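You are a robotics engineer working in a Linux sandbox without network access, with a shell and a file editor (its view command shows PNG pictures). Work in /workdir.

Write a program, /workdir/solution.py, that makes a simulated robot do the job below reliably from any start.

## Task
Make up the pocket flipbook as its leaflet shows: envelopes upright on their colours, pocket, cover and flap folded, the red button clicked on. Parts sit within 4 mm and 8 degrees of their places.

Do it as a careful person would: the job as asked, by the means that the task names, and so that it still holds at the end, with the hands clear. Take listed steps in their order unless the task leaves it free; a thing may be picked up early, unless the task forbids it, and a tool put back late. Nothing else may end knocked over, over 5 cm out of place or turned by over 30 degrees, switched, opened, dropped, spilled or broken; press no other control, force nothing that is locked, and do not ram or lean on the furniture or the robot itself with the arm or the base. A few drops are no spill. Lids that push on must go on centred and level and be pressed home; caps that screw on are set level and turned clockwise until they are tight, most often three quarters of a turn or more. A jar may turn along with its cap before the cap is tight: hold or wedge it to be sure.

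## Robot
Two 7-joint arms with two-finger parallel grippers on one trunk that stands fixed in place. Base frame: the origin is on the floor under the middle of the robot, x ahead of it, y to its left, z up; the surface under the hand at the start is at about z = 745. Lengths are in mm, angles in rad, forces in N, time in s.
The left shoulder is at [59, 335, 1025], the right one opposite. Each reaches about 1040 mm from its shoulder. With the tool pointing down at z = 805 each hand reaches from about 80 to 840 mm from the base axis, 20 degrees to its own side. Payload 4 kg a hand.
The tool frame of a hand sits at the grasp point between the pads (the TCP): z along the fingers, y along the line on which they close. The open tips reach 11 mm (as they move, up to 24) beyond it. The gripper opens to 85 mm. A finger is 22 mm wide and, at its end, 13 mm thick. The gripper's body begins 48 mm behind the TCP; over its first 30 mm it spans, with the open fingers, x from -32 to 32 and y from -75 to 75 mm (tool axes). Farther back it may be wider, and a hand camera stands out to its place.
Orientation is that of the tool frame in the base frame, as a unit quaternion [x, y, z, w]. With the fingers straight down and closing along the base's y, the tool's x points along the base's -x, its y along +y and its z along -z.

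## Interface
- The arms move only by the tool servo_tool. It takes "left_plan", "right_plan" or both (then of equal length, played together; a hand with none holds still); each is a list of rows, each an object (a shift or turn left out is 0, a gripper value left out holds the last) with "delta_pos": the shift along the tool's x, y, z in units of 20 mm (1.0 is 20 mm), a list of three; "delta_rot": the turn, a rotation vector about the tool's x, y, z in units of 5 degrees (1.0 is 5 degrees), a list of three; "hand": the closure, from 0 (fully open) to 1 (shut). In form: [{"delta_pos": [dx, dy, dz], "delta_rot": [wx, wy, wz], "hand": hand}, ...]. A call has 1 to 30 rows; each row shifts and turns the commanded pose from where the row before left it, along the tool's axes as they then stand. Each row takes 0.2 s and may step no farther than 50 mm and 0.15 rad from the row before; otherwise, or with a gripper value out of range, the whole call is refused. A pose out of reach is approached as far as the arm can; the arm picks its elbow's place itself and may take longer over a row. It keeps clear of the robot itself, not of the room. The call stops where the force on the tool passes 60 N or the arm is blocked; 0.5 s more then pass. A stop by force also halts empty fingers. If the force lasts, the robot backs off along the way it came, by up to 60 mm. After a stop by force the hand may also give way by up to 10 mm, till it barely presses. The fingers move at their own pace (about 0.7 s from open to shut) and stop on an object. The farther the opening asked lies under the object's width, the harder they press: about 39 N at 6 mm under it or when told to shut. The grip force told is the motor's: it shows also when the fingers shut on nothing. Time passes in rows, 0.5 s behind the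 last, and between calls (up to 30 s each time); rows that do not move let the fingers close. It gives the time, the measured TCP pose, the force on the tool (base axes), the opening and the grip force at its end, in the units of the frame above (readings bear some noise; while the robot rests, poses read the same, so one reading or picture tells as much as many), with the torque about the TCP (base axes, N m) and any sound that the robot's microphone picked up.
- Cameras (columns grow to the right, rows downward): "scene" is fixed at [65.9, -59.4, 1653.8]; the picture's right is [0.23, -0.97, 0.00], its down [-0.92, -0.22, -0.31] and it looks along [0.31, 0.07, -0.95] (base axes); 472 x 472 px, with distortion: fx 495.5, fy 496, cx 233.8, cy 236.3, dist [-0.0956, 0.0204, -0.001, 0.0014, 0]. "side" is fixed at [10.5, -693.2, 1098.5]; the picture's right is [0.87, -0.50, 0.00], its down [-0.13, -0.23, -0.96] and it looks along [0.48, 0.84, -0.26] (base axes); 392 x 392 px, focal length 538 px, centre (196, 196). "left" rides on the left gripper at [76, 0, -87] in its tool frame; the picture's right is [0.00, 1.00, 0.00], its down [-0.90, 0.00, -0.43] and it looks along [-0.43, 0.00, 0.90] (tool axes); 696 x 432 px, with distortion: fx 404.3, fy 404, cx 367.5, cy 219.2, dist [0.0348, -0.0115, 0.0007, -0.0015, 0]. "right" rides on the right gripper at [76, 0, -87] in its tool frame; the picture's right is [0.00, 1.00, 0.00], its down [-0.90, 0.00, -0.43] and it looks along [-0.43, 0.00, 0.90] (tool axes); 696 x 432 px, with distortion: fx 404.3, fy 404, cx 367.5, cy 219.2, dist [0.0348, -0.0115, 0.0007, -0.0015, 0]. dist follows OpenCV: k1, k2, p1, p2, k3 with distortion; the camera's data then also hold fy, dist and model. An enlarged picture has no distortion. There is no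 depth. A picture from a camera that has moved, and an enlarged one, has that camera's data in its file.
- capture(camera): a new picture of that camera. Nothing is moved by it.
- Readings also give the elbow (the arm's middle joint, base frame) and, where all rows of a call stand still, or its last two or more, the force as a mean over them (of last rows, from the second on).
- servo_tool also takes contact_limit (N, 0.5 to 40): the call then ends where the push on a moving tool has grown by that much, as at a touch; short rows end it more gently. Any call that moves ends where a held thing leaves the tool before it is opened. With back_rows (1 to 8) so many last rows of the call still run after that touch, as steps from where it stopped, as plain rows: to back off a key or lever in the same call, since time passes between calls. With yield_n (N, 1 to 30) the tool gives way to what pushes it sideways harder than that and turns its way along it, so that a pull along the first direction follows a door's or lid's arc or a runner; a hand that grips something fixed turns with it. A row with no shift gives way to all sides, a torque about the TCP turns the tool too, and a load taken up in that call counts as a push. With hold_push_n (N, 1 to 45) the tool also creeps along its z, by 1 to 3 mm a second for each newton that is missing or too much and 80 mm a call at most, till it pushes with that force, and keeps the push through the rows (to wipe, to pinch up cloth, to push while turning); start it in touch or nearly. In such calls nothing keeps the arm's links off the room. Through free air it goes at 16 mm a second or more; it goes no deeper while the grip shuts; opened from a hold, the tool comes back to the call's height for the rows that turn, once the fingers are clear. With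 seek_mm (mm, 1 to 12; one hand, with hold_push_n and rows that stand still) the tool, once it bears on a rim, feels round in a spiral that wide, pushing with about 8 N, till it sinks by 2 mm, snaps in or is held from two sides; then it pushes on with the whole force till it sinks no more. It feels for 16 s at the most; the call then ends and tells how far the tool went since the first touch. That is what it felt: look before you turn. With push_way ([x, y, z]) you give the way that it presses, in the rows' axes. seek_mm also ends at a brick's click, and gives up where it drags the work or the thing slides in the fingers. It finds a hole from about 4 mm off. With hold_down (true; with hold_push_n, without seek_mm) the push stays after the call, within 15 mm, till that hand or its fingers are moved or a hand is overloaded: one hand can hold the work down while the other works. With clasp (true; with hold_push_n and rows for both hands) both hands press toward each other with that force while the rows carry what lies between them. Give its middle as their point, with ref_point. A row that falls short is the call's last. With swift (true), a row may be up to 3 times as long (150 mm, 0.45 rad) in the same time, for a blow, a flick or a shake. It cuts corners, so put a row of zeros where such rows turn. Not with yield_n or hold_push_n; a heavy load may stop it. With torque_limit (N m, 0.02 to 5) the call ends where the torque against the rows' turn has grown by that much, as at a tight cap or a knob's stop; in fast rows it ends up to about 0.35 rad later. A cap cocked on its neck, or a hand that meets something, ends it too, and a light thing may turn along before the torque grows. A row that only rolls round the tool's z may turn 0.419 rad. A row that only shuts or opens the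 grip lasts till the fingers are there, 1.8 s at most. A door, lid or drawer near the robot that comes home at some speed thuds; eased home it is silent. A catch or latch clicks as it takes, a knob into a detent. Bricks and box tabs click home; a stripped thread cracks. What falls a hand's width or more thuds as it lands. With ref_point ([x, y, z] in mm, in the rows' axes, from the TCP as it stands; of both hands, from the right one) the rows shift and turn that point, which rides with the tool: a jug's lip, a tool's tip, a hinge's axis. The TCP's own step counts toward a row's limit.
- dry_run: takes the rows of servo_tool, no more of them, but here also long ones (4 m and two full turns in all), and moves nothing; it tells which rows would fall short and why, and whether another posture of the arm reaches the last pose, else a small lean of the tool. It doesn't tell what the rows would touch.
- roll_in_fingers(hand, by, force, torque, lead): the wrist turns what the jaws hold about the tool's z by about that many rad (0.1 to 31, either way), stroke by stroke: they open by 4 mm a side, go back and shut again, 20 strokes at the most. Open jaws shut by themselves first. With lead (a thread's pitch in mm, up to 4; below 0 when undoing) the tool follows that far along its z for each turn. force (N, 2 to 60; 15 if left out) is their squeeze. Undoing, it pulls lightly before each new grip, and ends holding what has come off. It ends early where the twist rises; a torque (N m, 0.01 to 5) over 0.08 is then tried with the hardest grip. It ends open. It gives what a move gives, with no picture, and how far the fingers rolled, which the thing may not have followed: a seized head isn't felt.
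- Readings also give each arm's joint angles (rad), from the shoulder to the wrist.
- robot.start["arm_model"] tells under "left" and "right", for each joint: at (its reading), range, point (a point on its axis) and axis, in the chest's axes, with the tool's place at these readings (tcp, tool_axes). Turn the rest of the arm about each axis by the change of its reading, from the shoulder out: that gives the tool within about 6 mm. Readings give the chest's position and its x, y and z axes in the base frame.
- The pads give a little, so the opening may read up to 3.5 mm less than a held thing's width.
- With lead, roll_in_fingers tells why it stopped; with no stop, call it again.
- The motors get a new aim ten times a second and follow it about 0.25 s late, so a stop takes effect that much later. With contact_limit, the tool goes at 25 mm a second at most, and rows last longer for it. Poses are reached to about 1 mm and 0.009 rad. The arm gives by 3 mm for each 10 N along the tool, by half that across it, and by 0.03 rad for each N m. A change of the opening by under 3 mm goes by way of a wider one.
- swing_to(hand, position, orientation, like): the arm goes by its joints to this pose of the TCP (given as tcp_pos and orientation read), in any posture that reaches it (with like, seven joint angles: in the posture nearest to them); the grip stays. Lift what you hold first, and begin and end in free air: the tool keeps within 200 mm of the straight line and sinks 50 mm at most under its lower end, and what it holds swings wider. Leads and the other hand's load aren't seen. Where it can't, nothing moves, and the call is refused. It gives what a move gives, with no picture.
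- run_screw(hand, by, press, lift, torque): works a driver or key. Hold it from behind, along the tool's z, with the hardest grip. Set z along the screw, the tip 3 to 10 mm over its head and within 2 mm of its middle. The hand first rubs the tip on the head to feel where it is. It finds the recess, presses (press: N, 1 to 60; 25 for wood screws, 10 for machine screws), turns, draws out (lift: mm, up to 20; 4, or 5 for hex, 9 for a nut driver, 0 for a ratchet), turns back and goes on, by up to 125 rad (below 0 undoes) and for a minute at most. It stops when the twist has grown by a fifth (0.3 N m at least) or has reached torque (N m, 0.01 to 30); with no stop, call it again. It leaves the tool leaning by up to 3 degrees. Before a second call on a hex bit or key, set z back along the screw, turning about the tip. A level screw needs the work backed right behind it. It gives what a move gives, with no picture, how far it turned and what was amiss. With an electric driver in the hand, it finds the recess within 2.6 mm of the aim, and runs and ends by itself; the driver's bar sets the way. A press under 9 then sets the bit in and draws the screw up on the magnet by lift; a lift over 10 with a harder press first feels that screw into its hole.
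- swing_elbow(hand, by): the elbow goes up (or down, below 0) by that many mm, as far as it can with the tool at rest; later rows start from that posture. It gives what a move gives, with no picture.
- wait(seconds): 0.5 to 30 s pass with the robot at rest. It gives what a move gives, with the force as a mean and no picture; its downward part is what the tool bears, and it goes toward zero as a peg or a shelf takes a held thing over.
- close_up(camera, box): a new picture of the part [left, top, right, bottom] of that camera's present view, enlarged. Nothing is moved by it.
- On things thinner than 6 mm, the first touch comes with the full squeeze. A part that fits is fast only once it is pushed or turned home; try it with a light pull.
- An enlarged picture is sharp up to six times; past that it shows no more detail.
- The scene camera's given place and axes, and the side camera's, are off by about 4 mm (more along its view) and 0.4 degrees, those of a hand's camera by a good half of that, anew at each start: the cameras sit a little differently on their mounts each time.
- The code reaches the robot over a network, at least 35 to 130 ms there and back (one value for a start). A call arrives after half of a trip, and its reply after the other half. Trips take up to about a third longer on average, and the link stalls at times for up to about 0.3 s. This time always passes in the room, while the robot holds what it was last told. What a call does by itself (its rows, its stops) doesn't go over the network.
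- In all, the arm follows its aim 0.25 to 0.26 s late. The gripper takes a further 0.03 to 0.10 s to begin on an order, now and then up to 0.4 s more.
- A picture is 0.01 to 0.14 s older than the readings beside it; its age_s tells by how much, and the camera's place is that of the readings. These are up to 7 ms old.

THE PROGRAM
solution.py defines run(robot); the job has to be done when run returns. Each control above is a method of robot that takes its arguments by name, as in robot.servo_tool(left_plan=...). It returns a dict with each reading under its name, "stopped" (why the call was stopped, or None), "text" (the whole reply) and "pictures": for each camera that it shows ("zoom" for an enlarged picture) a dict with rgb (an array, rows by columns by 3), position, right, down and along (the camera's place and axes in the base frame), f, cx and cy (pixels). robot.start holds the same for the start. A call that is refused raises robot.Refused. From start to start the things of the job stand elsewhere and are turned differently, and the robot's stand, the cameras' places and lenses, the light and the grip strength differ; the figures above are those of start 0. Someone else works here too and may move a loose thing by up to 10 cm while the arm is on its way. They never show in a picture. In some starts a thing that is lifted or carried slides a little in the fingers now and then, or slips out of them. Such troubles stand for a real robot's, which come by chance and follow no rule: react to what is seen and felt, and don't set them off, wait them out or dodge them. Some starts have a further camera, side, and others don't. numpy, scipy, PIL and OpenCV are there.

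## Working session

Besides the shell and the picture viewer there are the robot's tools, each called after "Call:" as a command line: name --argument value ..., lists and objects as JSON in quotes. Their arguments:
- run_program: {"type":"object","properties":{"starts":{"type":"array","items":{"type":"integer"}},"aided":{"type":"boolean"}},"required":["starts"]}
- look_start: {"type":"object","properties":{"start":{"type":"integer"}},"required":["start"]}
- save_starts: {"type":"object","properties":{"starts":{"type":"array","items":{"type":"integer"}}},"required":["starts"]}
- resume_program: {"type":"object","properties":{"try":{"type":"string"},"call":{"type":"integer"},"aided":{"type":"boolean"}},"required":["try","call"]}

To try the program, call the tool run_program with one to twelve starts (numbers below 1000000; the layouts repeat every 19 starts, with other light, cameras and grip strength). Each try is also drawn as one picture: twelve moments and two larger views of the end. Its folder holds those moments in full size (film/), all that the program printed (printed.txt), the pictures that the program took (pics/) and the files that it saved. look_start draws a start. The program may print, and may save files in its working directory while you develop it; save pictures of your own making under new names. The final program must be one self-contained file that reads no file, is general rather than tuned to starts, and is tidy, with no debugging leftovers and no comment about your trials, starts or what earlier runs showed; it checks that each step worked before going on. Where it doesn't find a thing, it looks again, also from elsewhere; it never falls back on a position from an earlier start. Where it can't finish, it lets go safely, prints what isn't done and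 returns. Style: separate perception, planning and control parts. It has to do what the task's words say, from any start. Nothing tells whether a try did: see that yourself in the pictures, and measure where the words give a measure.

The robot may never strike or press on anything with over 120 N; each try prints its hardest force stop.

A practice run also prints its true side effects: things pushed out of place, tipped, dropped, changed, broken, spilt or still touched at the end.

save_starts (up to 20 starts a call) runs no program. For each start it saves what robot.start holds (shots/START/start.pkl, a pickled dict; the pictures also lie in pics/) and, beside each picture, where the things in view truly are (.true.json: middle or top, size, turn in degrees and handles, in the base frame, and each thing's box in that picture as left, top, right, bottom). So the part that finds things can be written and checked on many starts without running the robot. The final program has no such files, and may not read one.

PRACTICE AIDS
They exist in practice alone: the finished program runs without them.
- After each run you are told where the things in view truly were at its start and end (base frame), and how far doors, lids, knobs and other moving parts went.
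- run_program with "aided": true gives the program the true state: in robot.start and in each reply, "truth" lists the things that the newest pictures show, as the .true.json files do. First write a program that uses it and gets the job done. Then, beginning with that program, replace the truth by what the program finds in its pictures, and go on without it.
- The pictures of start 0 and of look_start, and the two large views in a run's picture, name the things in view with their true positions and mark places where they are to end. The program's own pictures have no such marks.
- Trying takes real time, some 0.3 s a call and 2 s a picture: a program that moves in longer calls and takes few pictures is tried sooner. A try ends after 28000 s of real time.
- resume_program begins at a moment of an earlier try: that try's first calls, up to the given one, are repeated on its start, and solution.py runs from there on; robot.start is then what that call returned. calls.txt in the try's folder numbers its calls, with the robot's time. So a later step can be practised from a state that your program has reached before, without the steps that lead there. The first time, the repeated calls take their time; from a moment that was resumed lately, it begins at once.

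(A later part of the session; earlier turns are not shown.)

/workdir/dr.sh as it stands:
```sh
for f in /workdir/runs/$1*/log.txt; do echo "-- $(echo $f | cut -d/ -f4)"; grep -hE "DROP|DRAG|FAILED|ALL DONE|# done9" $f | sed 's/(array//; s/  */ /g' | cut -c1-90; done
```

Call:
run_program --starts '[19,21,24,26,28,30,33,36]' --aided true

```text
start 19: the program ran to its end; ended at 816 s after 414 calls; force stops 0; side effects: none; picture: runs/109_start19/film.png
truly, at the start (base frame, mm): scored flipbook middle [326.0, 0.0, 755.0], turned -69.0 degrees; hook-backed envelope middle [450.0, 196.0, 759.0], turned -83.0 degrees; hook-backed envelope middle [347.0, -198.0, 759.0], turned -85.0 degrees; hook-backed envelope middle [432.0, -190.0, 759.0], turned -85.0 degrees; hook-backed envelope middle [365.0, 186.0, 759.0], turned -83.0 degrees; closure button middle [485.0, 4.0, 751.0], turned -83.0 degrees; envelope rest middle [390.0, -194.0, 751.0], turned 5.0 degrees; scored flipbook closure flap middle [351.0, -66.0, 752.0], turned to 22.0 degrees (shut 90.0, open 0.0); scored flipbook wing middle [344.0, -45.0, 746.0], turned to -0.0 degrees (shut 90.0, open 0.0); envelope rest middle [407.0, 191.0, 751.0], turned 7.0 degrees; snowy roof middle [372.0, 298.0, 775.0], turned -90.0 degrees; pocket flipbook leaflet middle [636.0, 41.0, 878.0], turned -89.0 degrees; window wall middle [469.0, 330.0, 780.0], turned -90.0 degrees; tall fir half middle [531.0, 310.0, 797.0], turned -90.0 degrees; scored flipbook pocket middle [257.0, -39.0, 751.0], turned to 20.0 degrees (shut 90.0, open 0.0); scored flipbook cover middle [292.0, 87.0, 751.0], turned to 6.9 degrees (shut 90.0, open 0.0)
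truly, at the end (base frame, mm): scored flipbook middle [342.0, -14.0, 755.0], turned -84.0 degrees; hook-backed envelope middle [371.0, -10.0, 753.0], turned 95.0 degrees; hook-backed envelope middle [309.0, -14.0, 753.0], turned 96.0 degrees; hook-backed envelope middle [374.0, -11.0, 748.0], turned -85.0 degrees; hook-backed envelope middle [311.0, -16.0, 748.0], turned -84.0 degrees; closure button middle [344.0, -33.0, 764.0], turned -32.0 degrees; short fir half middle [469.0, 414.0, 785.0], turned -90.0 degrees; snowy roof middle [372.0, 298.0, 775.0], turned -90.0 degrees; village base middle [300.0, 530.0, 754.0], turned -90.0 degrees; window wall middle [469.0, 330.0, 780.0], turned -90.0 degrees; battery tea light middle [270.0, 305.0, 763.0], turned -90.0 degrees; gable wall middle [531.0, 394.0, 806.0], turned -90.0 degrees; tall fir half middle [531.0, 310.0, 797.0], turned -90.0 degrees; card holder middle [500.0, 530.0, 752.0], turned -90.0 degrees; envelope rest middle [390.0, -194.0, 751.0], turned 5.0 degrees; envelope rest middle [407.0, 192.0, 751.0], turned 7.0 degrees
truly, parts that move: scored flipbook closure flap turns from 90 (shut) to 0 (open) degrees: 22 at the start, -0.3 to 95.3 on the way, 93.1 at the end; scored flipbook wing turns from 90 (shut) to 0 (open) degrees: -0 at the start, -1.8 to 98 on the way, 85.9 at the end; scored flipbook pocket turns from 90 (shut) to 0 (open) degrees: 20 at the start, 11.5 to 95.9 on the way, 83.3 at the end; scored flipbook cover turns from 90 (shut) to 0 (open) degrees: 6.9 at the start, 2.9 to 96.8 on the way, 92.9 at the end; scored flipbook spine turns from 90 (shut) to 0 (open) degrees: -0 at the start, -3.2 to 99.9 on the way, 86.7 at the end; scored flipbook gusset turns from 90 (shut) to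 0 (open) degrees: -0 at the start, -0 to 98.8 on the way, 95.5 at the end
ALL DONE 414 816.1

start 21: the program ran to its end; ended at 978 s after 472 calls; force stops 0; side effects: none; picture: runs/109_start21/film.png
truly, at the start (base frame, mm): scored flipbook middle [360.0, -34.0, 755.0], turned -102.0 degrees; hook-backed envelope middle [371.0, 179.0, 759.0], turned -90.0 degrees; hook-backed envelope middle [322.0, -186.0, 759.0], turned -90.0 degrees; hook-backed envelope middle [408.0, -186.0, 759.0], turned -90.0 degrees; hook-backed envelope middle [285.0, 180.0, 759.0], turned -90.0 degrees; closure button middle [268.0, -116.0, 751.0], turned 43.0 degrees; tall fir half middle [531.0, 310.0, 797.0], turned -90.0 degrees; window wall middle [469.0, 330.0, 780.0], turned -90.0 degrees; gable wall middle [531.0, 394.0, 806.0], turned -90.0 degrees; pocket flipbook leaflet middle [570.0, -16.0, 878.0], turned -95.0 degrees; snowy roof middle [372.0, 298.0, 775.0], turned -90.0 degrees; envelope rest middle [365.0, -186.0, 751.0], turned 0.0 degrees; short fir half middle [469.0, 414.0, 785.0], turned -90.0 degrees; scored flipbook closure flap middle [345.0, -102.0, 752.0], turned to 22.0 degrees (shut 90.0, open 0.0); scored flipbook wing middle [350.0, -81.0, 746.0], turned to -0.0 degrees (shut 90.0, open 0.0); envelope rest middle [328.0, 179.0, 751.0], turned 0.0 degrees
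truly, at the end (base frame, mm): scored flipbook middle [365.0, -38.0, 755.0], turned -97.0 degrees; hook-backed envelope middle [396.0, -40.0, 753.0], turned 83.0 degrees; hook-backed envelope middle [334.0, -31.0, 753.0], turned 83.0 degrees; hook-backed envelope middle [396.0, -42.0, 748.0], turned -97.0 degrees; hook-backed envelope middle [335.0, -35.0, 748.0], turned -96.0 degrees; closure button middle [363.0, -57.0, 764.0], turned 171.0 degrees; short fir half middle [469.0, 414.0, 785.0], turned -90.0 degrees; door wall middle [469.0, 498.0, 796.0], turned -90.0 degrees; snowy roof middle [372.0, 298.0, 775.0], turned -90.0 degrees; village base middle [300.0, 530.0, 754.0], turned -90.0 degrees; window wall middle [469.0, 330.0, 780.0], turned -90.0 degrees; battery tea light middle [270.0, 305.0, 763.0], turned -90.0 degrees; gable wall middle [531.0, 394.0, 806.0], turned -90.0 degrees; window wall middle [531.0, 478.0, 790.0], turned -90.0 degrees; tall fir half middle [531.0, 310.0, 797.0], turned -90.0 degrees; card holder middle [500.0, 530.0, 752.0], turned -90.0 degrees
truly, parts that move: scored flipbook closure flap turns from 90 (shut) to 0 (open) degrees: 22 at the start, -0.2 to 91.4 on the way, 89.5 at the end; scored flipbook wing turns from 90 (shut) to 0 (open) degrees: -0 at the start, -2 to 102.9 on the way, 89.6 at the end; scored flipbook spine turns from 90 (shut) to 0 (open) degrees: -0 at the start, -3.2 to 99.9 on the way, 88.5 at the end; scored flipbook cover turns from 90 (shut) to 0 (open) degrees: 6.9 at the start, 2.9 to 99.7 on the way, 91.2 at the end; scored flipbook gusset turns from 90 (shut) to 0 (open) degrees: -0 at the start, -0 to 87.3 on the way, 80.3 at the end; scored flipbook pocket turns from 90 (shut) to 0 (open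) degrees: 20 at the start, 17.7 to 99.5 on the way, 98.3 at the end
ALL DONE 472 977.9

start 24: the program ran to its end; ended at 988 s after 549 calls; force stops 0; side effects: none; picture: runs/109_start24/film.png
truly, at the start (base frame, mm): scored flipbook middle [381.0, -38.0, 755.0], turned -96.0 degrees; hook-backed envelope middle [412.0, 212.0, 759.0], turned -87.0 degrees; hook-backed envelope middle [297.0, -158.0, 759.0], turned -106.0 degrees; hook-backed envelope middle [379.0, -182.0, 759.0], turned -106.0 degrees; hook-backed envelope middle [326.0, 207.0, 759.0], turned -87.0 degrees; closure button middle [276.0, 118.0, 751.0], turned 149.0 degrees; tall fir half middle [531.0, 310.0, 797.0], turned -90.0 degrees; window wall middle [469.0, 330.0, 780.0], turned -90.0 degrees; gable wall middle [531.0, 394.0, 806.0], turned -90.0 degrees; snowy roof middle [372.0, 298.0, 775.0], turned -90.0 degrees; short fir half middle [469.0, 414.0, 785.0], turned -90.0 degrees; envelope rest middle [369.0, 210.0, 751.0], turned 3.0 degrees; pocket flipbook leaflet middle [608.0, 22.0, 878.0], turned -77.0 degrees; scored flipbook closure flap middle [374.0, -108.0, 752.0], turned to 22.0 degrees (shut 90.0, open 0.0); envelope rest middle [338.0, -170.0, 751.0], turned -16.0 degrees; scored flipbook wing middle [376.0, -86.0, 746.0], turned to -0.0 degrees (shut 90.0, open 0.0)
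truly, at the end (base frame, mm): scored flipbook middle [383.0, -24.0, 755.0], turned -97.0 degrees; hook-backed envelope middle [418.0, -5.0, 788.0], turned 83.0 degrees; hook-backed envelope middle [355.0, 2.0, 788.0], turned 84.0 degrees; hook-backed envelope middle [416.0, -28.0, 748.0], turned -97.0 degrees; hook-backed envelope middle [352.0, -21.0, 748.0], turned -97.0 degrees; closure button middle [276.0, 117.0, 751.0], turned 149.0 degrees; door wall middle [469.0, 498.0, 796.0], turned -90.0 degrees; short fir half middle [469.0, 414.0, 785.0], turned -90.0 degrees; snowy roof middle [372.0, 298.0, 775.0], turned -90.0 degrees; village base middle [300.0, 530.0, 754.0], turned -90.0 degrees; window wall middle [469.0, 330.0, 780.0], turned -90.0 degrees; gable wall middle [531.0, 394.0, 806.0], turned -90.0 degrees; battery tea light middle [270.0, 305.0, 763.0], turned -90.0 degrees; window wall middle [469.0, 582.0, 790.0], turned -90.0 degrees; window wall middle [531.0, 478.0, 790.0], turned -90.0 degrees; tall fir half middle [531.0, 310.0, 797.0], turned -90.0 degrees
truly, parts that move: scored flipbook closure flap turns from 90 (shut) to 0 (open) degrees: 22 at the start, -0.2 to 90.5 on the way, 52.3 at the end; scored flipbook wing turns from 90 (shut) to 0 (open) degrees: -0 at the start, -5.7 to 106.6 on the way, 57.1 at the end; scored flipbook spine turns from 90 (shut) to 0 (open) degrees: -0 at the start, -3.2 to 99.9 on the way, 62 at the end; scored flipbook cover turns from 90 (shut) to 0 (open) degrees: 6.9 at the start, 2.9 to 97.3 on the way, 60.1 at the end; scored flipbook gusset turns from 90 (shut) to 0 (open) degrees: -0 at the start, -0 to 84.7 on the way, 44.6 at the end; scored flipbook pocket turns from 90 (shut) to 0 (open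) degrees: 20 at the start, 20 to 104 on the way, 60.8 at the end
FAILED the button the button did not find the stud

start 26: the program ran to its end; ended at 957 s after 481 calls; force stops 0; side effects: none; picture: runs/109_start26/film.png
truly, at the start (base frame, mm): scored flipbook middle [372.0, 70.0, 755.0], turned -110.0 degrees; hook-backed envelope middle [348.0, 257.0, 759.0], turned -77.0 degrees; hook-backed envelope middle [298.0, -104.0, 759.0], turned -111.0 degrees; hook-backed envelope middle [378.0, -136.0, 759.0], turned -111.0 degrees; hook-backed envelope middle [265.0, 237.0, 759.0], turned -77.0 degrees; closure button middle [504.0, -165.0, 751.0], turned -15.0 degrees; gable wall middle [531.0, 444.0, 806.0], turned -90.0 degrees; tall fir half middle [531.0, 360.0, 797.0], turned -90.0 degrees; window wall middle [469.0, 380.0, 780.0], turned -90.0 degrees; short fir half middle [469.0, 464.0, 785.0], turned -90.0 degrees; window wall middle [531.0, 528.0, 790.0], turned -90.0 degrees; door wall middle [469.0, 548.0, 796.0], turned -90.0 degrees; scored flipbook closure flap middle [348.0, 4.0, 752.0], turned to 22.0 degrees (shut 90.0, open 0.0); snowy roof middle [372.0, 348.0, 775.0], turned -90.0 degrees; scored flipbook wing middle [355.0, 25.0, 746.0], turned to -0.0 degrees (shut 90.0, open 0.0); envelope rest middle [338.0, -120.0, 751.0], turned -21.0 degrees
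truly, at the end (base frame, mm): scored flipbook middle [367.0, 28.0, 755.0], turned -110.0 degrees; hook-backed envelope middle [397.0, 19.0, 753.0], turned 70.0 degrees; hook-backed envelope middle [339.0, 40.0, 753.0], turned 69.0 degrees; hook-backed envelope middle [396.0, 20.0, 748.0], turned -110.0 degrees; hook-backed envelope middle [339.0, 40.0, 748.0], turned -110.0 degrees; closure button middle [360.0, 10.0, 764.0], turned 13.0 degrees; snowy roof middle [372.0, 348.0, 775.0], turned -90.0 degrees; short fir half middle [469.0, 464.0, 785.0], turned -90.0 degrees; window wall middle [469.0, 380.0, 780.0], turned -90.0 degrees; battery tea light middle [270.0, 355.0, 763.0], turned -90.0 degrees; door wall middle [469.0, 548.0, 796.0], turned -90.0 degrees; gable wall middle [531.0, 444.0, 806.0], turned -90.0 degrees; village base middle [300.0, 580.0, 754.0], turned -90.0 degrees; tall fir half middle [531.0, 360.0, 797.0], turned -90.0 degrees; window wall middle [531.0, 528.0, 790.0], turned -90.0 degrees; envelope rest middle [307.0, 247.0, 751.0], turned 13.0 degrees
truly, parts that move: scored flipbook closure flap turns from 90 (shut) to 0 (open) degrees: 22 at the start, -0.2 to 92.9 on the way, 91.3 at the end; scored flipbook wing turns from 90 (shut) to 0 (open) degrees: -0 at the start, -2.9 to 98 on the way, 87.7 at the end; scored flipbook spine turns from 90 (shut) to 0 (open) degrees: -0 at the start, -3.2 to 99.9 on the way, 87.8 at the end; scored flipbook cover turns from 90 (shut) to 0 (open) degrees: 6.9 at the start, 2.9 to 95.8 on the way, 91.9 at the end; scored flipbook gusset turns from 90 (shut) to 0 (open) degrees: -0 at the start, -0 to 86.7 on the way, 82.2 at the end; scored flipbook pocket turns from 90 (shut) to 0 (open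) degrees: 20 at the start, 18.9 to 98 on the way, 96.5 at the end
ALL DONE 481 956.2

start 28: the program ran to its end; ended at 765 s after 376 calls; force stops 0; side effects: none; picture: runs/109_start28/film.png
truly, at the start (base frame, mm): scored flipbook middle [387.0, 105.0, 755.0], turned -99.0 degrees; hook-backed envelope middle [418.0, 290.0, 759.0], turned -99.0 degrees; hook-backed envelope middle [325.0, -104.0, 759.0], turned -74.0 degrees; hook-backed envelope middle [408.0, -80.0, 759.0], turned -74.0 degrees; hook-backed envelope middle [333.0, 304.0, 759.0], turned -99.0 degrees; closure button middle [489.0, 64.0, 751.0], turned -100.0 degrees; scored flipbook closure flap middle [376.0, 35.0, 752.0], turned to 22.0 degrees (shut 90.0, open 0.0); envelope rest middle [366.0, -92.0, 751.0], turned 16.0 degrees; scored flipbook wing middle [379.0, 57.0, 746.0], turned to -0.0 degrees (shut 90.0, open 0.0); scored flipbook pocket middle [307.0, 105.0, 751.0], turned to 20.0 degrees (shut 90.0, open 0.0); scored flipbook gusset middle [325.0, 114.0, 746.0], turned to -0.0 degrees (shut 90.0, open 0.0); window wall middle [519.0, 430.0, 780.0], turned -90.0 degrees; snowy roof middle [422.0, 398.0, 775.0], turned -90.0 degrees; scored flipbook spine middle [394.0, 152.0, 746.0], turned to -0.0 degrees (shut 90.0, open 0.0); tall fir half middle [581.0, 410.0, 797.0], turned -90.0 degrees; gable wall middle [581.0, 494.0, 806.0], turned -90.0 degrees
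truly, at the end (base frame, mm): scored flipbook middle [379.0, 91.0, 755.0], turned -98.0 degrees; hook-backed envelope middle [409.0, 89.0, 753.0], turned 82.0 degrees; hook-backed envelope middle [348.0, 98.0, 753.0], turned 81.0 degrees; hook-backed envelope middle [410.0, 86.0, 748.0], turned -98.0 degrees; hook-backed envelope middle [349.0, 96.0, 748.0], turned -99.0 degrees; closure button middle [376.0, 72.0, 764.0], turned -123.0 degrees; snowy roof middle [422.0, 398.0, 775.0], turned -90.0 degrees; battery tea light middle [320.0, 405.0, 763.0], turned -90.0 degrees; window wall middle [519.0, 430.0, 780.0], turned -90.0 degrees; envelope rest middle [377.0, 299.0, 751.0], turned -8.0 degrees; village base middle [350.0, 630.0, 754.0], turned -90.0 degrees; tall fir half middle [581.0, 410.0, 797.0], turned -90.0 degrees; card holder middle [550.0, 630.0, 752.0], turned -90.0 degrees; scored flipbook spine middle [385.0, 134.0, 750.0], turned to 85.4 degrees (shut 90.0, open 0.0); scored flipbook gusset middle [320.0, 100.0, 748.0], turned to 91.3 degrees (shut 90.0, open 0.0); scored flipbook cover middle [379.0, 93.0, 755.0], turned to 94.2 degrees (shut 90.0, open 0.0)
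truly, parts that move: scored flipbook closure flap turns from 90 (shut) to 0 (open) degrees: 22 at the start, -0 to 91.3 on the way, 89.9 at the end; scored flipbook wing turns from 90 (shut) to 0 (open) degrees: -0 at the start, -2 to 104.5 on the way, 89.2 at the end; scored flipbook pocket turns from 90 (shut) to 0 (open) degrees: 20 at the start, 10 to 96 on the way, 87.4 at the end; scored flipbook gusset turns from 90 (shut) to 0 (open) degrees: -0 at the start, -0 to 95.3 on the way, 91.3 at the end; scored flipbook spine turns from 90 (shut) to 0 (open) degrees: -0 at the start, -3.1 to 99.9 on the way, 85.4 at the end; scored flipbook cover turns from 90 (shut) to 0 (open) degrees: 6.9 at the start, 2.9 to 97.4 on the way, 94.2 at the end
ALL DONE 376 764.9

start 30: the program ran to its end; ended at 894 s after 420 calls; force stops 0; side effects: none; picture: runs/109_start30/film.png
truly, at the start (base frame, mm): scored flipbook middle [373.0, -65.0, 755.0], turned -92.0 degrees; hook-backed envelope middle [446.0, 160.0, 759.0], turned -91.0 degrees; hook-backed envelope middle [263.0, -203.0, 759.0], turned -93.0 degrees; hook-backed envelope middle [349.0, -208.0, 759.0], turned -93.0 degrees; hook-backed envelope middle [360.0, 162.0, 759.0], turned -91.0 degrees; closure button middle [480.0, 88.0, 751.0], turned -111.0 degrees; envelope rest middle [403.0, 161.0, 751.0], turned -1.0 degrees; pocket flipbook leaflet middle [658.0, 9.0, 878.0], turned -76.0 degrees; scored flipbook cover middle [375.0, 29.0, 751.0], turned to 6.9 degrees (shut 90.0, open 0.0); scored flipbook closure flap middle [370.0, -135.0, 752.0], turned to 22.0 degrees (shut 90.0, open 0.0); envelope rest middle [306.0, -206.0, 751.0], turned -3.0 degrees; scored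 flipbook wing middle [371.0, -113.0, 746.0], turned to -0.0 degrees (shut 90.0, open 0.0); scored flipbook spine middle [374.0, -17.0, 746.0], turned to -0.0 degrees (shut 90.0, open 0.0); tall fir half middle [531.0, 310.0, 797.0], turned -90.0 degrees; snowy roof middle [372.0, 298.0, 775.0], turned -90.0 degrees; window wall middle [469.0, 330.0, 780.0], turned -90.0 degrees
truly, at the end (base frame, mm): scored flipbook middle [374.0, -49.0, 755.0], turned -92.0 degrees; hook-backed envelope middle [405.0, -48.0, 753.0], turned 87.0 degrees; hook-backed envelope middle [342.0, -45.0, 753.0], turned 88.0 degrees; hook-backed envelope middle [406.0, -51.0, 748.0], turned -92.0 degrees; hook-backed envelope middle [344.0, -49.0, 748.0], turned -92.0 degrees; closure button middle [373.0, -68.0, 764.0], turned -68.0 degrees; short fir half middle [469.0, 414.0, 785.0], turned -90.0 degrees; door wall middle [469.0, 498.0, 796.0], turned -90.0 degrees; snowy roof middle [372.0, 298.0, 775.0], turned -90.0 degrees; village base middle [300.0, 530.0, 754.0], turned -90.0 degrees; window wall middle [469.0, 330.0, 780.0], turned -90.0 degrees; battery tea light middle [270.0, 305.0, 763.0], turned -90.0 degrees; gable wall middle [531.0, 394.0, 806.0], turned -90.0 degrees; window wall middle [469.0, 582.0, 790.0], turned -90.0 degrees; window wall middle [531.0, 478.0, 790.0], turned -90.0 degrees; tall fir half middle [531.0, 310.0, 797.0], turned -90.0 degrees
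truly, parts that move: scored flipbook cover turns from 90 (shut) to 0 (open) degrees: 6.9 at the start, 2.8 to 98.2 on the way, 97.4 at the end; scored flipbook closure flap turns from 90 (shut) to 0 (open) degrees: 22 at the start, -0.1 to 92.6 on the way, 88.3 at the end; scored flipbook wing turns from 90 (shut) to 0 (open) degrees: -0 at the start, -1.9 to 105.7 on the way, 90.8 at the end; scored flipbook spine turns from 90 (shut) to 0 (open) degrees: -0 at the start, -3.2 to 99.8 on the way, 82.2 at the end; scored flipbook gusset turns from 90 (shut) to 0 (open) degrees: -0 at the start, -0 to 88.5 on the way, 85.7 at the end; scored flipbook pocket turns from 90 (shut) to 0 (open) degrees: 20 at the start, 16.4 to 94.6 on the way, 93 at the end
ALL DONE 420 893.8

start 33: the program ran to its end; ended at 902 s after 456 calls; force stops 0; side effects: none; picture: runs/109_start33/film.png
truly, at the start (base frame, mm): scored flipbook middle [382.0, -55.0, 755.0], turned -86.0 degrees; hook-backed envelope middle [420.0, 162.0, 759.0], turned -96.0 degrees; hook-backed envelope middle [269.0, -161.0, 759.0], turned -114.0 degrees; hook-backed envelope middle [347.0, -196.0, 759.0], turned -114.0 degrees; hook-backed envelope middle [335.0, 170.0, 759.0], turned -96.0 degrees; closure button middle [237.0, 56.0, 751.0], turned -135.0 degrees; envelope rest middle [377.0, 166.0, 751.0], turned -6.0 degrees; snowy roof middle [372.0, 298.0, 775.0], turned -90.0 degrees; scored flipbook closure flap middle [387.0, -125.0, 752.0], turned to 22.0 degrees (shut 90.0, open 0.0); window wall middle [469.0, 330.0, 780.0], turned -90.0 degrees; tall fir half middle [531.0, 310.0, 797.0], turned -90.0 degrees; scored flipbook wing middle [386.0, -103.0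, 746.0], turned to -0.0 degrees (shut 90.0, open 0.0); envelope rest middle [308.0, -179.0, 751.0], turned -24.0 degrees; scored flipbook cover middle [376.0, 38.0, 751.0], turned to 6.9 degrees (shut 90.0, open 0.0); scored flipbook pocket middle [304.0, -72.0, 751.0], turned to 20.0 degrees (shut 90.0, open 0.0); gable wall middle [531.0, 394.0, 806.0], turned -90.0 degrees
truly, at the end (base frame, mm): scored flipbook middle [384.0, -49.0, 755.0], turned -86.0 degrees; hook-backed envelope middle [416.0, -45.0, 753.0], turned 92.0 degrees; hook-backed envelope middle [353.0, -49.0, 753.0], turned 94.0 degrees; hook-backed envelope middle [414.0, -46.0, 748.0], turned -87.0 degrees; hook-backed envelope middle [353.0, -51.0, 748.0], turned -86.0 degrees; closure button middle [385.0, -68.0, 764.0], turned -164.0 degrees; door wall middle [469.0, 498.0, 796.0], turned -90.0 degrees; short fir half middle [469.0, 414.0, 785.0], turned -90.0 degrees; snowy roof middle [372.0, 298.0, 775.0], turned -90.0 degrees; village base middle [300.0, 530.0, 754.0], turned -90.0 degrees; window wall middle [469.0, 330.0, 780.0], turned -90.0 degrees; gable wall middle [531.0, 394.0, 806.0], turned -90.0 degrees; battery tea light middle [270.0, 305.0, 763.0], turned -90.0 degrees; window wall middle [469.0, 582.0, 790.0], turned -90.0 degrees; window wall middle [531.0, 478.0, 790.0], turned -90.0 degrees; tall fir half middle [531.0, 310.0, 797.0], turned -90.0 degrees
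truly, parts that move: scored flipbook closure flap turns from 90 (shut) to 0 (open) degrees: 22 at the start, -0.3 to 98.4 on the way, 96.2 at the end; scored flipbook wing turns from 90 (shut) to 0 (open) degrees: -0 at the start, -2.3 to 107.9 on the way, 82.8 at the end; scored flipbook cover turns from 90 (shut) to 0 (open) degrees: 6.9 at the start, 2.9 to 99.8 on the way, 92.2 at the end; scored flipbook pocket turns from 90 (shut) to 0 (open) degrees: 20 at the start, 11.8 to 93 on the way, 83.4 at the end; scored flipbook spine turns from 90 (shut) to 0 (open) degrees: -0 at the start, -3.2 to 99.8 on the way, 87.5 at the end; scored flipbook gusset turns from 90 (shut) to 0 (open) degrees: -0 at the start, -0 to 99.8 on the way, 95.4 at the end
ALL DONE 453 901.7

start 36: the program ran to its end; ended at 815 s after 440 calls; force stops 0; side effects: none; picture: runs/109_start36/film.png
truly, at the start (base frame, mm): scored flipbook middle [437.0, -16.0, 755.0], turned -104.0 degrees; hook-backed envelope middle [440.0, 177.0, 759.0], turned -70.0 degrees; hook-backed envelope middle [452.0, -202.0, 759.0], turned -75.0 degrees; hook-backed envelope middle [535.0, -180.0, 759.0], turned -75.0 degrees; hook-backed envelope middle [360.0, 147.0, 759.0], turned -70.0 degrees; closure button middle [317.0, -11.0, 751.0], turned 150.0 degrees; snowy roof middle [472.0, 298.0, 775.0], turned -90.0 degrees; window wall middle [569.0, 330.0, 780.0], turned -90.0 degrees; scored flipbook cover middle [459.0, 75.0, 751.0], turned to 6.9 degrees (shut 90.0, open 0.0); envelope rest middle [400.0, 162.0, 751.0], turned 20.0 degrees; tall fir half middle [631.0, 310.0, 797.0], turned -90.0 degrees; envelope rest middle [493.0, -191.0, 751.0], turned 15.0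 degrees; scored flipbook spine middle [448.0, 31.0, 746.0], turned to -0.0 degrees (shut 90.0, open 0.0); pocket flipbook leaflet middle [710.0, 7.0, 878.0], turned -88.0 degrees; battery tea light middle [370.0, 305.0, 763.0], turned -90.0 degrees; gable wall middle [631.0, 394.0, 806.0], turned -90.0 degrees
truly, at the end (base frame, mm): scored flipbook middle [441.0, -19.0, 755.0], turned -104.0 degrees; hook-backed envelope middle [471.0, -25.0, 753.0], turned 76.0 degrees; hook-backed envelope middle [412.0, -10.0, 753.0], turned 77.0 degrees; hook-backed envelope middle [472.0, -26.0, 748.0], turned -103.0 degrees; hook-backed envelope middle [411.0, -12.0, 748.0], turned -103.0 degrees; closure button middle [437.0, -38.0, 764.0], turned 107.0 degrees; village base middle [400.0, 530.0, 754.0], turned -90.0 degrees; battery tea light middle [370.0, 305.0, 763.0], turned -90.0 degrees; snowy roof middle [472.0, 298.0, 775.0], turned -90.0 degrees; short fir half middle [569.0, 414.0, 785.0], turned -90.0 degrees; door wall middle [569.0, 498.0, 796.0], turned -90.0 degrees; window wall middle [569.0, 330.0, 780.0], turned -90.0 degrees; window wall middle [569.0, 582.0, 790.0], turned -90.0 degrees; gable wall middle [631.0, 394.0, 806.0], turned -90.0 degrees; window wall middle [631.0, 478.0, 790.0], turned -90.0 degrees; envelope rest middle [400.0, 157.0, 751.0], turned 19.0 degrees
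truly, parts that move: scored flipbook cover turns from 90 (shut) to 0 (open) degrees: 6.9 at the start, 2.8 to 90.4 on the way, 84.6 at the end; scored flipbook spine turns from 90 (shut) to 0 (open) degrees: -0 at the start, -3.2 to 99.9 on the way, 95 at the end; scored flipbook closure flap turns from 90 (shut) to 0 (open) degrees: 22 at the start, -0.3 to 93.5 on the way, 91.7 at the end; scored flipbook wing turns from 90 (shut) to 0 (open) degrees: -0 at the start, -2.4 to 101.7 on the way, 87.4 at the end; scored flipbook gusset turns from 90 (shut) to 0 (open) degrees: -0 at the start, -0 to 90.6 on the way, 85.8 at the end; scored flipbook pocket turns from 90 (shut) to 0 (open) degrees: 20 at the start, 14.4 to 94.7 on the way, 93 at the end
ALL DONE 440 814.3
```

```bash
cd /workdir && sh dr.sh 109 | head -60; sed -n '/^== 8/,$p' runs/109_start24/log.txt | cut -c1-200 | head -130
```

```text
-- 109_start19
 DROP red [([-164. , 98.4, 12. ]), 21)]
 78 TAKE FAILED red 1 [-163. 85.8 8.5] [0.2 0.5 0.2]
 DRAG [-160.2 97.3 10.6] [29.7 4.5 0. ]
 DROP cream [([-148.7, 20.1, 11. ]), 8)]
 DROP blue [([122.1, 36.8, 1. ]), 0)]
 DROP green [([ 69.6, -23.5, 11. ]), 15)]
 # done9 g96 p84 s87 c94 w86 f95 [1.9 0. 0. ] -0.7 0 (r42.5 v29.3 n2.0 t-0) (r40.2 v-31.8 
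ALL DONE 414 816.1
-- 109_start21
 DROP red [([-158.3, -23.8, 12. ]), 5)]
 DROP cream [([-99.7, -58. , 4. ]), 1)]
 DROP blue [([37.5, 13.8, 16. ]), 14)]
 DROP green [([ 53.8, -23.3, 12. ]), 10)]
 # done9 g80 p99 s88 c92 w90 f91 [2.1 0.7 0. ] -0.8 0 (r42.4 v31.1 n2.0 t-1) (r41.1 v-31.5
ALL DONE 472 977.9
-- 109_start24
 DROP red [([-126.1, -19.3, 6. ]), 3)]
 DROP cream [([-178.4, -71.5, 9. ]), 13)]
 DROP blue [([ 33.2, -14.7, 15. ]), 20)]
 171 TAKE FAILED blue 1 [32.2 -9.8 5.2] [-0.6 -0.3 0.2]
 DRAG [ 33.1 -11. 15. ] False
 185 TAKE FAILED blue 2 [ 33.2 -12.3 19.4] [ 0.5 -0.8 1.7]
 DRAG [ 28.6 -14.6 12.8] False
 DROP green [([ 83.5, -60.1, 8. ]), 17)]
 244 TAKE FAILED green 3 [ 83.3 -61.3 11.7] [ 0.2 -0.3 -0.3]
 DRAG [ 83.4 -59.2 4.6] [ -4.6 -29.6 0. ]
 267 TAKE FAILED green 4 [ 91.2 -83.5 5.5] [ 0.5 0.4 -0.2]
 DRAG [ 77.9 -80.7 0.6] [-4. -9.1 0. ]
FAILED the button the button did not find the stud
-- 109_start26
 DROP red [([-101.6, -57.1, 6. ]), 3)]
 DROP cream [([-79.5, -89.5, 1. ]), 0)]
 124 TAKE FAILED cream 1 [-80.1 -88.8 4.6] [-0.5 -0.6 0.4]
 DRAG [-81.3 -89.1 0. ] [ 4.9 -14.2 0. ]
 DROP blue [([91.7, 29.5, 14. ]), 23)]
 DROP green [([ 75.3, -19.8, 11. ]), 15)]
 242 TAKE FAILED green 2 [ 79.2 -17.8 4.9] [ 0.4 -0.3 -0.2]
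 DRAG [ 80.7 -18.8 6.2] [44.9 3.3 0. ]
 294 TAKE FAILED green 3 [-142.8 -30.9 6.2] [-0.5 -0.1 -0.2]
 DRAG [-142.8 -31.3 0.5] [-24.9 -1.6 0. ]
 # done9 g82 p97 s87 c93 w88 f93 [2.1 0.3 0. ] -1.5 0 (r40.7 v30.9 n1.0 t-0) (r41.7 v-30.4
ALL DONE 481 956.2
-- 109_start28
 DROP red [([-172.7, -1.3, 14. ]), 24)]
 DROP cream [([-131. , -59.5, 4. ]), 1)]
 DROP blue [([129.9, 31.8, 9. ]), 14)]
 DROP green [([ 43.3, -31. , 9. ]), 6)]
 # done9 g92 p88 s85 c96 w90 f91 [0.9 0.9 0. ] 0.2 0 (r40.6 v29.8 n2.0 t-1) (r41.2 v-31.7 
ALL DONE 376 764.9
-- 109_start30
 DROP red [([-103. , 2.3, 6. ]), 4)]
 DROP cream [([-121.6, -27.8, 4. ]), 1)]
 DROP blue [([ 51.1, -26.7, 12. ]), 10)]
 DROP green [([132.6, -92.4, 11. ]), 19)]
 228 TAKE FAILED green 1 [121.5 -92.2 30.8] [-0.2 0.4 -0.4]
 DRAG [128.4 -93.5 10.5] [-30. -1.2 0. ]
 # done9 g86 p94 s82 c98 w91 f90 [ 2.4 -0.5 0. ] 0.1 0 (r41.1 v30.9 n2.0 t-0) (r40.3 v-32.
ALL DONE 420 893.8
-- 109_start33
== 8 the flap @call 380 t=780
   find_pin [18.3  0.5 17.9] [('ipbook', array([-1.5, -0.4, 10. ])), ('button', array([-131.1, -123.8,    6. ]))]
 385 travel<approach r grip  [87.5 21.7 58.3] F [-0.  0.  0.] w43.8/0
 388 crease<fold_flap r touch True [ 73.9 -22.5   8.4] F [-1.  0.  1.] w43.8/0
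 389 crease<fold_flap r press  [ 65.9 -22.3   8.3] F [ 3. -0.  1.] w44.5/2
 390 crease<fold_flap r press  [ 31.4 -22.9  37.2] F [ 0. -0. -0.] w43.9/0
 392 square_wing<fold_flap r touch True [ 37.6 -21.8   8.4] F [-0.  0. -1.] w43.6/0
 393 square_wing<fold_flap r press  [ 17.8 -22.6  16.6] F [ 1.  1. -1.] w44.1/1
   find_pin [17.6  0.  17.9] [('ipbook', array([-1.8, -0.9,  9. ])), ('button', array([-130.4, -124.3,    6. ]))]
 398 travel<approach r grip  [ 48.1 -25.1  54.3] F [ 0. -0.  1.] w0.0/20
 403 land<fold_flap r follow True [ 24.2 -38.3  19.7] F [1. 0. 2.] w0.0/21
 404 land<fold_flap r press  [ 24.2 -38.6  17.1] F [1. 0. 1.] w0.0/20
 405 land<fold_flap r press  [ 23.8 -38.6  12.8] F [-0.  1.  4.] w0.0/20
 406 rub<land r press  [ 28.3 -38.8  12.5] F [-3. -1.  6.] w0.0/20
 407 rub<land r press  [ 29.5 -39.   12.6] F [-3. -0.  6.] w0.0/21
   shows_book_shut True
 409 fold_flap<run r press  [ 30.3 -39.   12.3] F [-2. -1.  9.] w0.0/21
   # done8 g76 p103 s88 c92 w91 f90 [ 0.6 -0.8  0. ] -0.9 0 (r42.4 v32.1 n1.0 t-0) (r42.0 v-30.4 n2.0 t-0)
== 9 the button @call 412 t=836
 414 travel<reach_for l grip  [-31.4  45.1  50.8] F [0. 0. 0.] w26.0/0
 416 see button True (276.4,117.8,0.0,h0) err [-0.4  0.2] 149.0 z4 t0
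 424 close_on_button<take l grip  [-129.2 -124.1    4.7] F [-1.  0.  0.] w17.6/30
   find_pin [19.7  0.3 17.9] [('ipbook', array([ 1.5,  0.3, 10. ])), ('button', array([19.7, -0.8, 44. ]))]
   measure_button [18.5  0.4 37.8] [('ipbook', array([ 1.5,  0.3, 10. ])), ('button', array([19.7, -0.8, 44. ]))]
   # probe g76 p103 s88 c92 w91 f90 [1.5 0.3 0. ] -0.9 0 (r41.3 v32.0 n1.0 t-0) (r42.1 v-31.4 n2.0 t-0)
   true button-pin [array([-0.8, -1.1])]
 440 feel_for_pin<click_button l touch True [19.4 -1.6 23.8] F [0. 0. 1.] w17.6/29
   # probe g76 p103 s88 c92 w91 f90 [1.5 0.3 0. ] -0.9 0 (r41.3 v32.0 n1.0 t-0) (r42.1 v-31.4 n2.0 t-0)
   true button-pin [array([-1. ,  0.9])]
 448 feel_for_pin<click_button l touch True [20.2  1.5 21.2] F [ 1. -3. -0.] w17.6/30
   # probe g76 p103 s88 c92 w91 f90 [1.5 0.3 0. ] -0.9 0 (r41.3 v32.0 n1.0 t-0) (r41.1 v-31.5 n2.0 t-0)
   true button-pin [array([-1.8, -1.2])]
 456 feel_for_pin<click_button l touch True [17.8 -2.  23.9] F [ 0. -0.  1.] w17.6/30
   # probe g76 p103 s88 c92 w91 f90 [1.5 0.3 0. ] -0.9 0 (r41.3 v32.0 n1.0 t-0) (r41.1 v-31.5 n2.0 t-0)
   true button-pin [array([-1.6, -3.2])]
 464 feel_for_pin<click_button l touch True [19.1 -2.6 24.1] F [1. 0. 1.] w17.6/30
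   # probe g76 p103 s88 c92 w91 f90 [1.5 0.3 0. ] -0.9 0 (r41.3 v32.0 n1.0 t-0) (r41.1 v-31.5 n2.0 t-0)
   true button-pin [array([ 2.4, -2.7])]
 472 feel_for_pin<click_button l touch True [21.9 -2.9 23.8] F [-0.  1.  2.] w17.6/29
   # probe g76 p103 s88 c92 w91 f90 [1.5 0.3 0. ] -0.9 0 (r41.3 v32.0 n1.0 t-0) (r41.1 v-31.5 n2.0 t-0)
   true button-pin [array([ 2.2, -0.8])]
 480 feel_for_pin<click_button l touch True [23.2 -1.  24. ] F [ 0. -0.  1.] w17.6/30
   # probe g76 p103 s88 c92 w91 f90 [1.5 0.3 0. ] -0.9 0 (r41.3 v32.0 n1.0 t-0) (r41.1 v-31.5 n2.0 t-0)
   true button-pin [array([1. , 1.1])]
 488 feel_for_pin<click_button l touch True [21.5  1.8 24.1] F [-0. -1.  1.] w17.6/30
   # probe g76 p103 s88 c92 w91 f90 [1.5 0.3 0. ] -0.9 0 (r41.3 v32.0 n1.0 t-0) (r41.1 v-31.5 n2.0 t-0)
   true button-pin [array([-3. ,  0.7])]
 496 feel_for_pin<click_button l touch True [18.1  0.5 24.1] F [-1.  0.  0.] w17.6/29
   # probe g76 p103 s88 c92 w91 f90 [1.5 0.3 0. ] -0.9 0 (r41.3 v32.0 n1.0 t-0) (r41.1 v-31.5 n2.0 t-0)
   true button-pin [array([-3.6, -3.4])]
 504 feel_for_pin<click_button l touch True [15.4 -2.3 23.9] F [ 0. -1.  1.] w17.6/30
   # probe g76 p103 s88 c92 w92 f90 [1.5 0.3 0. ] -0.9 0 (r41.3 v32.0 n1.0 t-0) (r41.1 v-31.5 n2.0 t-0)
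   true button-pin [array([-1.4, -5.2])]
 512 feel_for_pin<click_button l touch True [18.1 -4.  23.9] F [ 0. -1.  0.] w17.6/30
   # probe g76 p103 s88 c92 w92 f90 [1.5 0.3 0. ] -0.9 0 (r41.3 v32.0 n1.0 t-0) (r41.1 v-31.5 n2.0 t-0)
   true button-pin [array([ 3.4, -2.6])]
 520 feel_for_pin<click_button l touch True [23.4 -3.1 24. ] F [-0. -0.  0.] w17.6/29
   # probe g76 p103 s88 c92 w92 f89 [1.5 0.3 0. ] -0.9 0 (r41.3 v32.0 n1.0 t-0) (r41.1 v-31.5 n2.0 t-0)
   true button-pin [array([4.1, 0.5])]
 528 feel_for_pin<click_button l touch True [24.7  0.9 24.1] F [-0.  0.  1.] w17.6/30
   # probe g76 p103 s88 c92 w92 f89 [1.5 0.3 0. ] -0.9 0 (r41.3 v32.0 n1.0 t-0) (r42.1 v-31.4 n2.0 t-0)
   true button-pin [array([-0.1,  2. ])]
 536 feel_for_pin<click_button l touch True [19.3  3.2 24. ] F [-0.  0.  1.] w17.6/30
FAILED the button the button did not find the stud
   # failed g76 p103 s88 c92 w92 f89 [1.5 0.3 0. ] -0.9 0 (r41.3 v32.0 n1.0 t-0) (r42.1 v-31.4 n2.0 t-0) (r41.1 v-31.5 n2.0 t-0)
 543 let_go<run l touch True [-128.2 -124.3    5. ] F [0. 1. 1.] w17.6/30
 544 release<let_go l grip  [-128.2 -124.1    5.5] F [-0.  0.  0.] w25.7/0
```

```bash
cd /workdir && for f in runs/0[6-9]*/log.txt runs/1*/log.txt; do n=$(grep -c "feel_for_pin<click_button l touch" $f); if [ $n -gt 0 ]; then echo "$(echo $f | cut -d/ -f2) n=$n $(grep -E "feel_for_pin<click_button l (touch|press)" $f | sed 's/ *[0-9]* feel_for_pin<click_button l //; s/touch True//; s/ w1.*//; s/  */ /g' | head -5 | tr '\n' '|')"; fi; done | cut -c1-230 | tail -70
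```

```text
079_start116 n=1  [19. 0.8 18.4] F [-0. 0. 0.]|press [18.8 1.1 17.1] F [-1. -1. 10.]|
079_start117 n=1  [20.3 1.4 18.3] F [-1. -1. 0.]|press [20.4 1.3 16.7] F [-5. -3. 9.]|
079_start124 n=1  [18.4 0. 17.5] F [ 0. 1. -1.]|press [18.7 -0.1 17.3] F [-2. 1. 8.]|
079_start125 n=1  [17.2 0.7 16.2] F [-0. 0. 1.]|press [17.8 1.1 15.7] F [-0. -1. 9.]|
080_start131 n=1  [20.7 -0.1 17.6] F [-1. -1. -2.]|press [21.1 0.3 17.5] F [-2. -3. 10.]|
080_start135 n=1  [19.8 -1.1 18.3] F [ 1. 2. -1.]|press [19.9 -1.2 18.1] F [-2. 2. 10.]|
080_start136 n=1  [20.3 -2.2 17.9] F [ 1. 1. -1.]|press [20.6 -2.1 17.7] F [-1. -2. 11.]|
080_start143 n=1  [22.7 -0. 19.1] F [1. 1. 0.]|press [22.8 0.5 18. ] F [-1. 1. 10.]|
081_start133 n=1  [18.5 -1.4 18.1] F [ 0. 0. -2.]|press [19. -1.3 17.9] F [-2. -1. 10.]|
081_start134 n=1  [19.8 -0.4 18.9] F [0. 1. 1.]|press [19.9 0.2 17.8] F [-1. 2. 9.]|
081_start137 n=1  [18.9 1.1 18.4] F [0. 0. 0.]|press [19. 1.7 17.4] F [-1. -1. 10.]|
081_start138 n=1  [20.6 0.9 17.2] F [ 0. 2. -1.]|press [20.7 0.9 17. ] F [-2. 0. 10.]|
082_start141 n=1  [19.9 0.4 17.2] F [-0. 1. -2.]|press [20.4 0.6 17.1] F [-3. -1. 11.]|
082_start142 n=1  [21.7 0.1 17.5] F [-1. 0. -2.]|press [22.1 -0. 17.3] F [-1. 1. 11.]|
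082_start144 n=1  [20.7 0.7 17.5] F [ 1. 2. -2.]|press [21. 0.7 17.3] F [-2. -2. 11.]|
082_start145 n=1  [21.1 1.1 17.8] F [-1. -2. -0.]|press [21.2 2. 17.5] F [-3. -4. 11.]|
088_start146 n=1  [22. 1.5 17.8] F [-0. 0. -1.]|press [22.5 1.8 17.6] F [-3. -1. 10.]|
088_start147 n=1  [21.4 0.6 17.1] F [ 1. -1. -2.]|press [21.8 0.7 16.9] F [-2. -2. 10.]|
088_start148 n=1  [19.8 1. 18.9] F [-1. 1. 1.]|press [20.1 1.6 18. ] F [-0. -0. 10.]|
088_start149 n=1  [21.9 1.6 17.4] F [-2. -2. -1.]|press [22.2 2.2 17.2] F [-2. -3. 10.]|
088_start150 n=1  [21.7 -0.6 17.8] F [-1. 3. -1.]|press [21.9 -0.7 17.6] F [-1. 0. 10.]|
088_start151 n=1  [22. 0. 17.4] F [-0. -0. -1.]|press [22.4 0.2 17.2] F [-2. -2. 10.]|
088_start152 n=1  [21.9 -0.7 17.3] F [ 0. 0. -2.]|press [22.4 -0.5 17.1] F [-3. -0. 10.]|
088_start153 n=1  [20.9 2.4 18.1] F [-0. 0. -1.]|press [21.2 2.6 17.9] F [ 0. -1. 9.]|
090_start164 n=1  [21.1 1.2 17.6] F [-1. 0. -2.]|press [21.6 1.3 17.4] F [-2. -2. 10.]|
090_start165 n=1  [20.2 -0. 17.8] F [ 1. 1. -1.]|press [20.8 0.1 17.6] F [-2. 1. 10.]|
090_start166 n=1  [21.4 -0.5 19.7] F [-0. 1. -0.]|press [21.2 0.3 18.4] F [-1. 1. 11.]|
090_start167 n=1  [21.8 -0. 17.8] F [-0. 1. -2.]|press [22.3 0.1 17.6] F [-3. -0. 11.]|
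090_start168 n=1  [21.3 1. 17.2] F [ 0. -2. -2.]|press [21.7 1.5 17. ] F [-2. -3. 11.]|
090_start169 n=1  [21.3 0.1 17.5] F [-2. -0. -2.]|press [22.1 0.7 17.1] F [-3. -2. 9.]|
091_start170 n=1  [22.3 -0.2 18.4] F [-1. 2. -2.]|press [22.7 -0.1 18.2] F [-2. 0. 8.]|
091_start172 n=1  [21.4 -0.4 17.6] F [-1. 1. -1.]|press [21.9 -0.3 17.4] F [-3. 0. 9.]|
091_start173 n=1  [19.8 -1.6 17.4] F [-1. -0. -2.]|press [20.6 -0.9 17.2] F [-2. -2. 9.]|
091_start174 n=1  [21.4 2.9 17.8] F [-2. -0. -2.]|press [22.1 3.4 17.7] F [-3. -3. 10.]|
091_start175 n=1  [20.6 -1.3 17.5] F [ 2. 1. -2.]|press [20.8 -1. 17.4] F [-1. -3. 10.]|
091_start176 n=1  [20.1 0.7 17.6] F [ 1. 1. -2.]|press [20.5 0.6 17.4] F [-2. 0. 10.]|
091_start177 n=1  [20. 0.2 17.7] F [ 1. 1. -1.]|press [20.4 0.2 17.5] F [-2. -1. 9.]|
092_start171 n=1  [21.4 0.4 17.4] F [ 2. 0. -2.]|press [21.5 0.5 17.3] F [-1. -0. 9.]|
092_start178 n=1  [21.4 -0.9 18.2] F [-0. 0. -2.]|press [21.7 -0.6 18. ] F [-2. -1. 8.]|
092_start179 n=1  [20.5 -1.5 17.9] F [ 0. 1. -2.]|press [20.9 -1.4 17.7] F [-2. -1. 10.]|
092_start180 n=1  [21.5 1. 17. ] F [-1. 0. -2.]|press [22.1 1. 17. ] F [-1. -1. 8.]|
092_start182 n=1  [21.8 1.3 18.2] F [ 1. -1. 1.]|press [22.4 1. 17. ] F [ 0. -2. 9.]|
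092_start183 n=1  [22.1 0. 17.8] F [ 0. 0. -1.]|press [22.3 0.4 17.6] F [-1. -3. 10.]|
092_start184 n=2  [23.6 -1.9 23.6] F [-0. 0. 2.]| [21.9 -0.6 17.5] F [-0. -0. -1.]|press [22.4 -0.2 17.4] F [-3. -2. 10.]|
092_start185 n=1  [20.9 0.2 18.4] F [-1. 1. 0.]|press [20.8 0.2 17. ] F [-2. -1. 9.]|
092_start186 n=1  [21.2 0. 17.7] F [ 0. 1. -1.]|press [21.7 0. 17.5] F [-4. -1. 9.]|
096_start187 n=1  [22.5 1.3 17. ] F [ 1. -0. -2.]|press [22.8 2.3 16.9] F [-3. -3. 10.]|
096_start188 n=1  [20.6 0.6 17.2] F [ 0. -1. -2.]|press [20.9 1.1 17.1] F [-1. -2. 11.]|
096_start190 n=1  [20.5 -1.5 18.8] F [ 1. -1. 1.]|press [21.2 -1.2 17.7] F [-2. 1. 10.]|
096_start191 n=1  [22. -0.6 18.8] F [-0. 1. 0.]|press [21.7 0.1 17.5] F [-2. 2. 10.]|
096_start192 n=1  [21.5 -0.1 16.9] F [-1. -1. -1.]|press [22.3 0.4 16.5] F [-3. -2. 8.]|
097_start189 n=1  [20.5 0.1 17.7] F [ 0. 1. -1.]|press [20.8 0.1 17.6] F [-1. -1. 9.]|
097_start193 n=1  [21.6 -2.2 18.3] F [-1. 0. -0.]|press [21.8 -1.5 17.4] F [-1. -0. 10.]|
097_start194 n=1  [21.4 0. 17.4] F [ 0. 3. -2.]|press [21.6 0.4 17.2] F [-1. -2. 11.]|
097_start195 n=1  [20.6 -1.3 18.7] F [-1. 1. 1.]|press [20.4 -1. 17.5] F [-3. -1. 10.]|
097_start196 n=1  [21. 1.4 17.8] F [-2. 1. -2.]|press [21.6 1.5 17.7] F [-3. -0. 11.]|
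097_start197 n=1  [19.4 0.7 17.5] F [-1. 1. -2.]|press [19.7 0.8 17.3] F [-1. -0. 9.]|
097_start198 n=1  [20.8 -0.9 19.6] F [1. 1. 1.]|press [21. -0.5 18.6] F [-0. 1. 10.]|
097_start199 n=1  [20.8 1.4 18.3] F [0. 1. 1.]|press [21.2 1. 17.1] F [ 0. -3. 9.]|
099_start204 n=1  [20.1 -0.8 17.6] F [ 2. 0. -1.]|press [20.5 -0.7 17.5] F [-2. -1. 10.]|
099_start206 n=1  [20.4 -0.2 17.5] F [-1. 1. -1.]|press [20.7 -0.1 17.3] F [-2. 0. 9.]|
101_start204 n=1  [20.9 -0.1 17.6] F [ 0. -1. -0.]|press [21.4 0.1 17.5] F [-2. -2. 10.]|
109_start19 n=1  [20.7 0. 17.5] F [-1. -1. -1.]|press [21.3 0.3 17.6] F [-3. -1. 10.]|
109_start21 n=1  [21.5 -0.1 17.9] F [ 1. 1. -2.]|press [21.6 -0.1 17.7] F [-0. -0. 9.]|
109_start24 n=13  [19.4 -1.6 23.8] F [0. 0. 1.]| [20.2 1.5 21.2] F [ 1. -3. -0.]| [17.8 -2. 23.9] F [ 0. -0. 1.]| [19.1 -2.6 24.1] F [1. 0. 1.]| [21.9 -2.9 23.8] F [-0. 1. 2.]|
109_start26 n=1  [21. -0.7 17.1] F [-1. 1. -2.]|press [21.3 -0.5 17. ] F [-2. -2. 9.]|
109_start28 n=1  [19.7 -0.1 17.4] F [-1. -1. -2.]|press [20. 0.3 17.3] F [ 0. -2. 8.]|
109_start30 n=1  [20.9 -1.2 17.5] F [-1. 1. -1.]|press [21.4 -1.1 17.4] F [-3. -1. 11.]|
109_start33 n=1  [21.4 0.6 17.8] F [ 0. 2. -3.]|press [22.2 0.8 17.6] F [-3. 0. 11.]|
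109_start36 n=3  [21.9 0.4 22.8] F [-1. -1. 1.]| [19.5 1.3 21.9] F [ 2. -2. 2.]| [20.2 -0.6 17.6] F [ 0. 2. -1.]|press [20.3 -0.2 17.4] F [-0. -4. 10.]|
```

```bash
cd /workdir && for d in runs/089* runs/098* runs/102* runs/108*; do echo -n "$(basename $d | sed 's/_start/:/') "; grep -n "contact_limit" $d/calls.txt | tail -0; done; echo; tail -45 runs/108_start230/calls.txt | cut -c1-220
```

```text
089:154 089:155 089:156 089:157 089:158 089:159 089:160 089:161 089:162 089:163 098:200 098:201 098:202 098:203 098:204 098:205 098:206 098:207 098:208 098:209 098:210 098:211 102:212 102:213 102:214 102:215 102:216 102:217 102:218 102:219 102:220 102:221 102:222 102:223 108:224 108:225 108:226 108:227 108:228 108:229 108:230 108:231 108:232 108:233 108:234 108:235 
288 578.7 s servo_tool
289 581.1 s servo_tool
290 582.5 s servo_tool
291 583.5 s servo_tool
292 583.5 s capture
293 584.7 s servo_tool
294 586.1 s servo_tool
295 587.5 s servo_tool
296 588.8 s servo_tool
297 592.4 s swing_to
298 593.7 s swing_to
299 593.8 s capture
300 595.0 s servo_tool
301 595.1 s capture
302 596.7 s servo_tool
303 597.5 s servo_tool
304 598.3 s servo_tool
305 599.2 s servo_tool
306 600.0 s servo_tool
307 601.3 s servo_tool
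308 602.5 s servo_tool
309 603.5 s servo_tool
310 609.4 s swing_to
311 610.4 s servo_tool
312 611.2 s servo_tool
313 612.0 s servo_tool
314 612.7 s servo_tool
315 612.8 s capture
316 612.9 s close_up
317 614.4 s servo_tool
318 615.2 s servo_tool
319 616.0 s servo_tool
320 616.8 s servo_tool
321 619.8 s servo_tool
322 621.3 s servo_tool
323 622.9 s servo_tool
324 624.1 s servo_tool
325 625.1 s servo_tool
326 626.8 s servo_tool
327 637.7 s swing_to
328 644.6 s swing_to
329 646.5 s servo_tool
330 651.7 s swing_to
331 651.8 s capture
332 657.1 s swing_to
```

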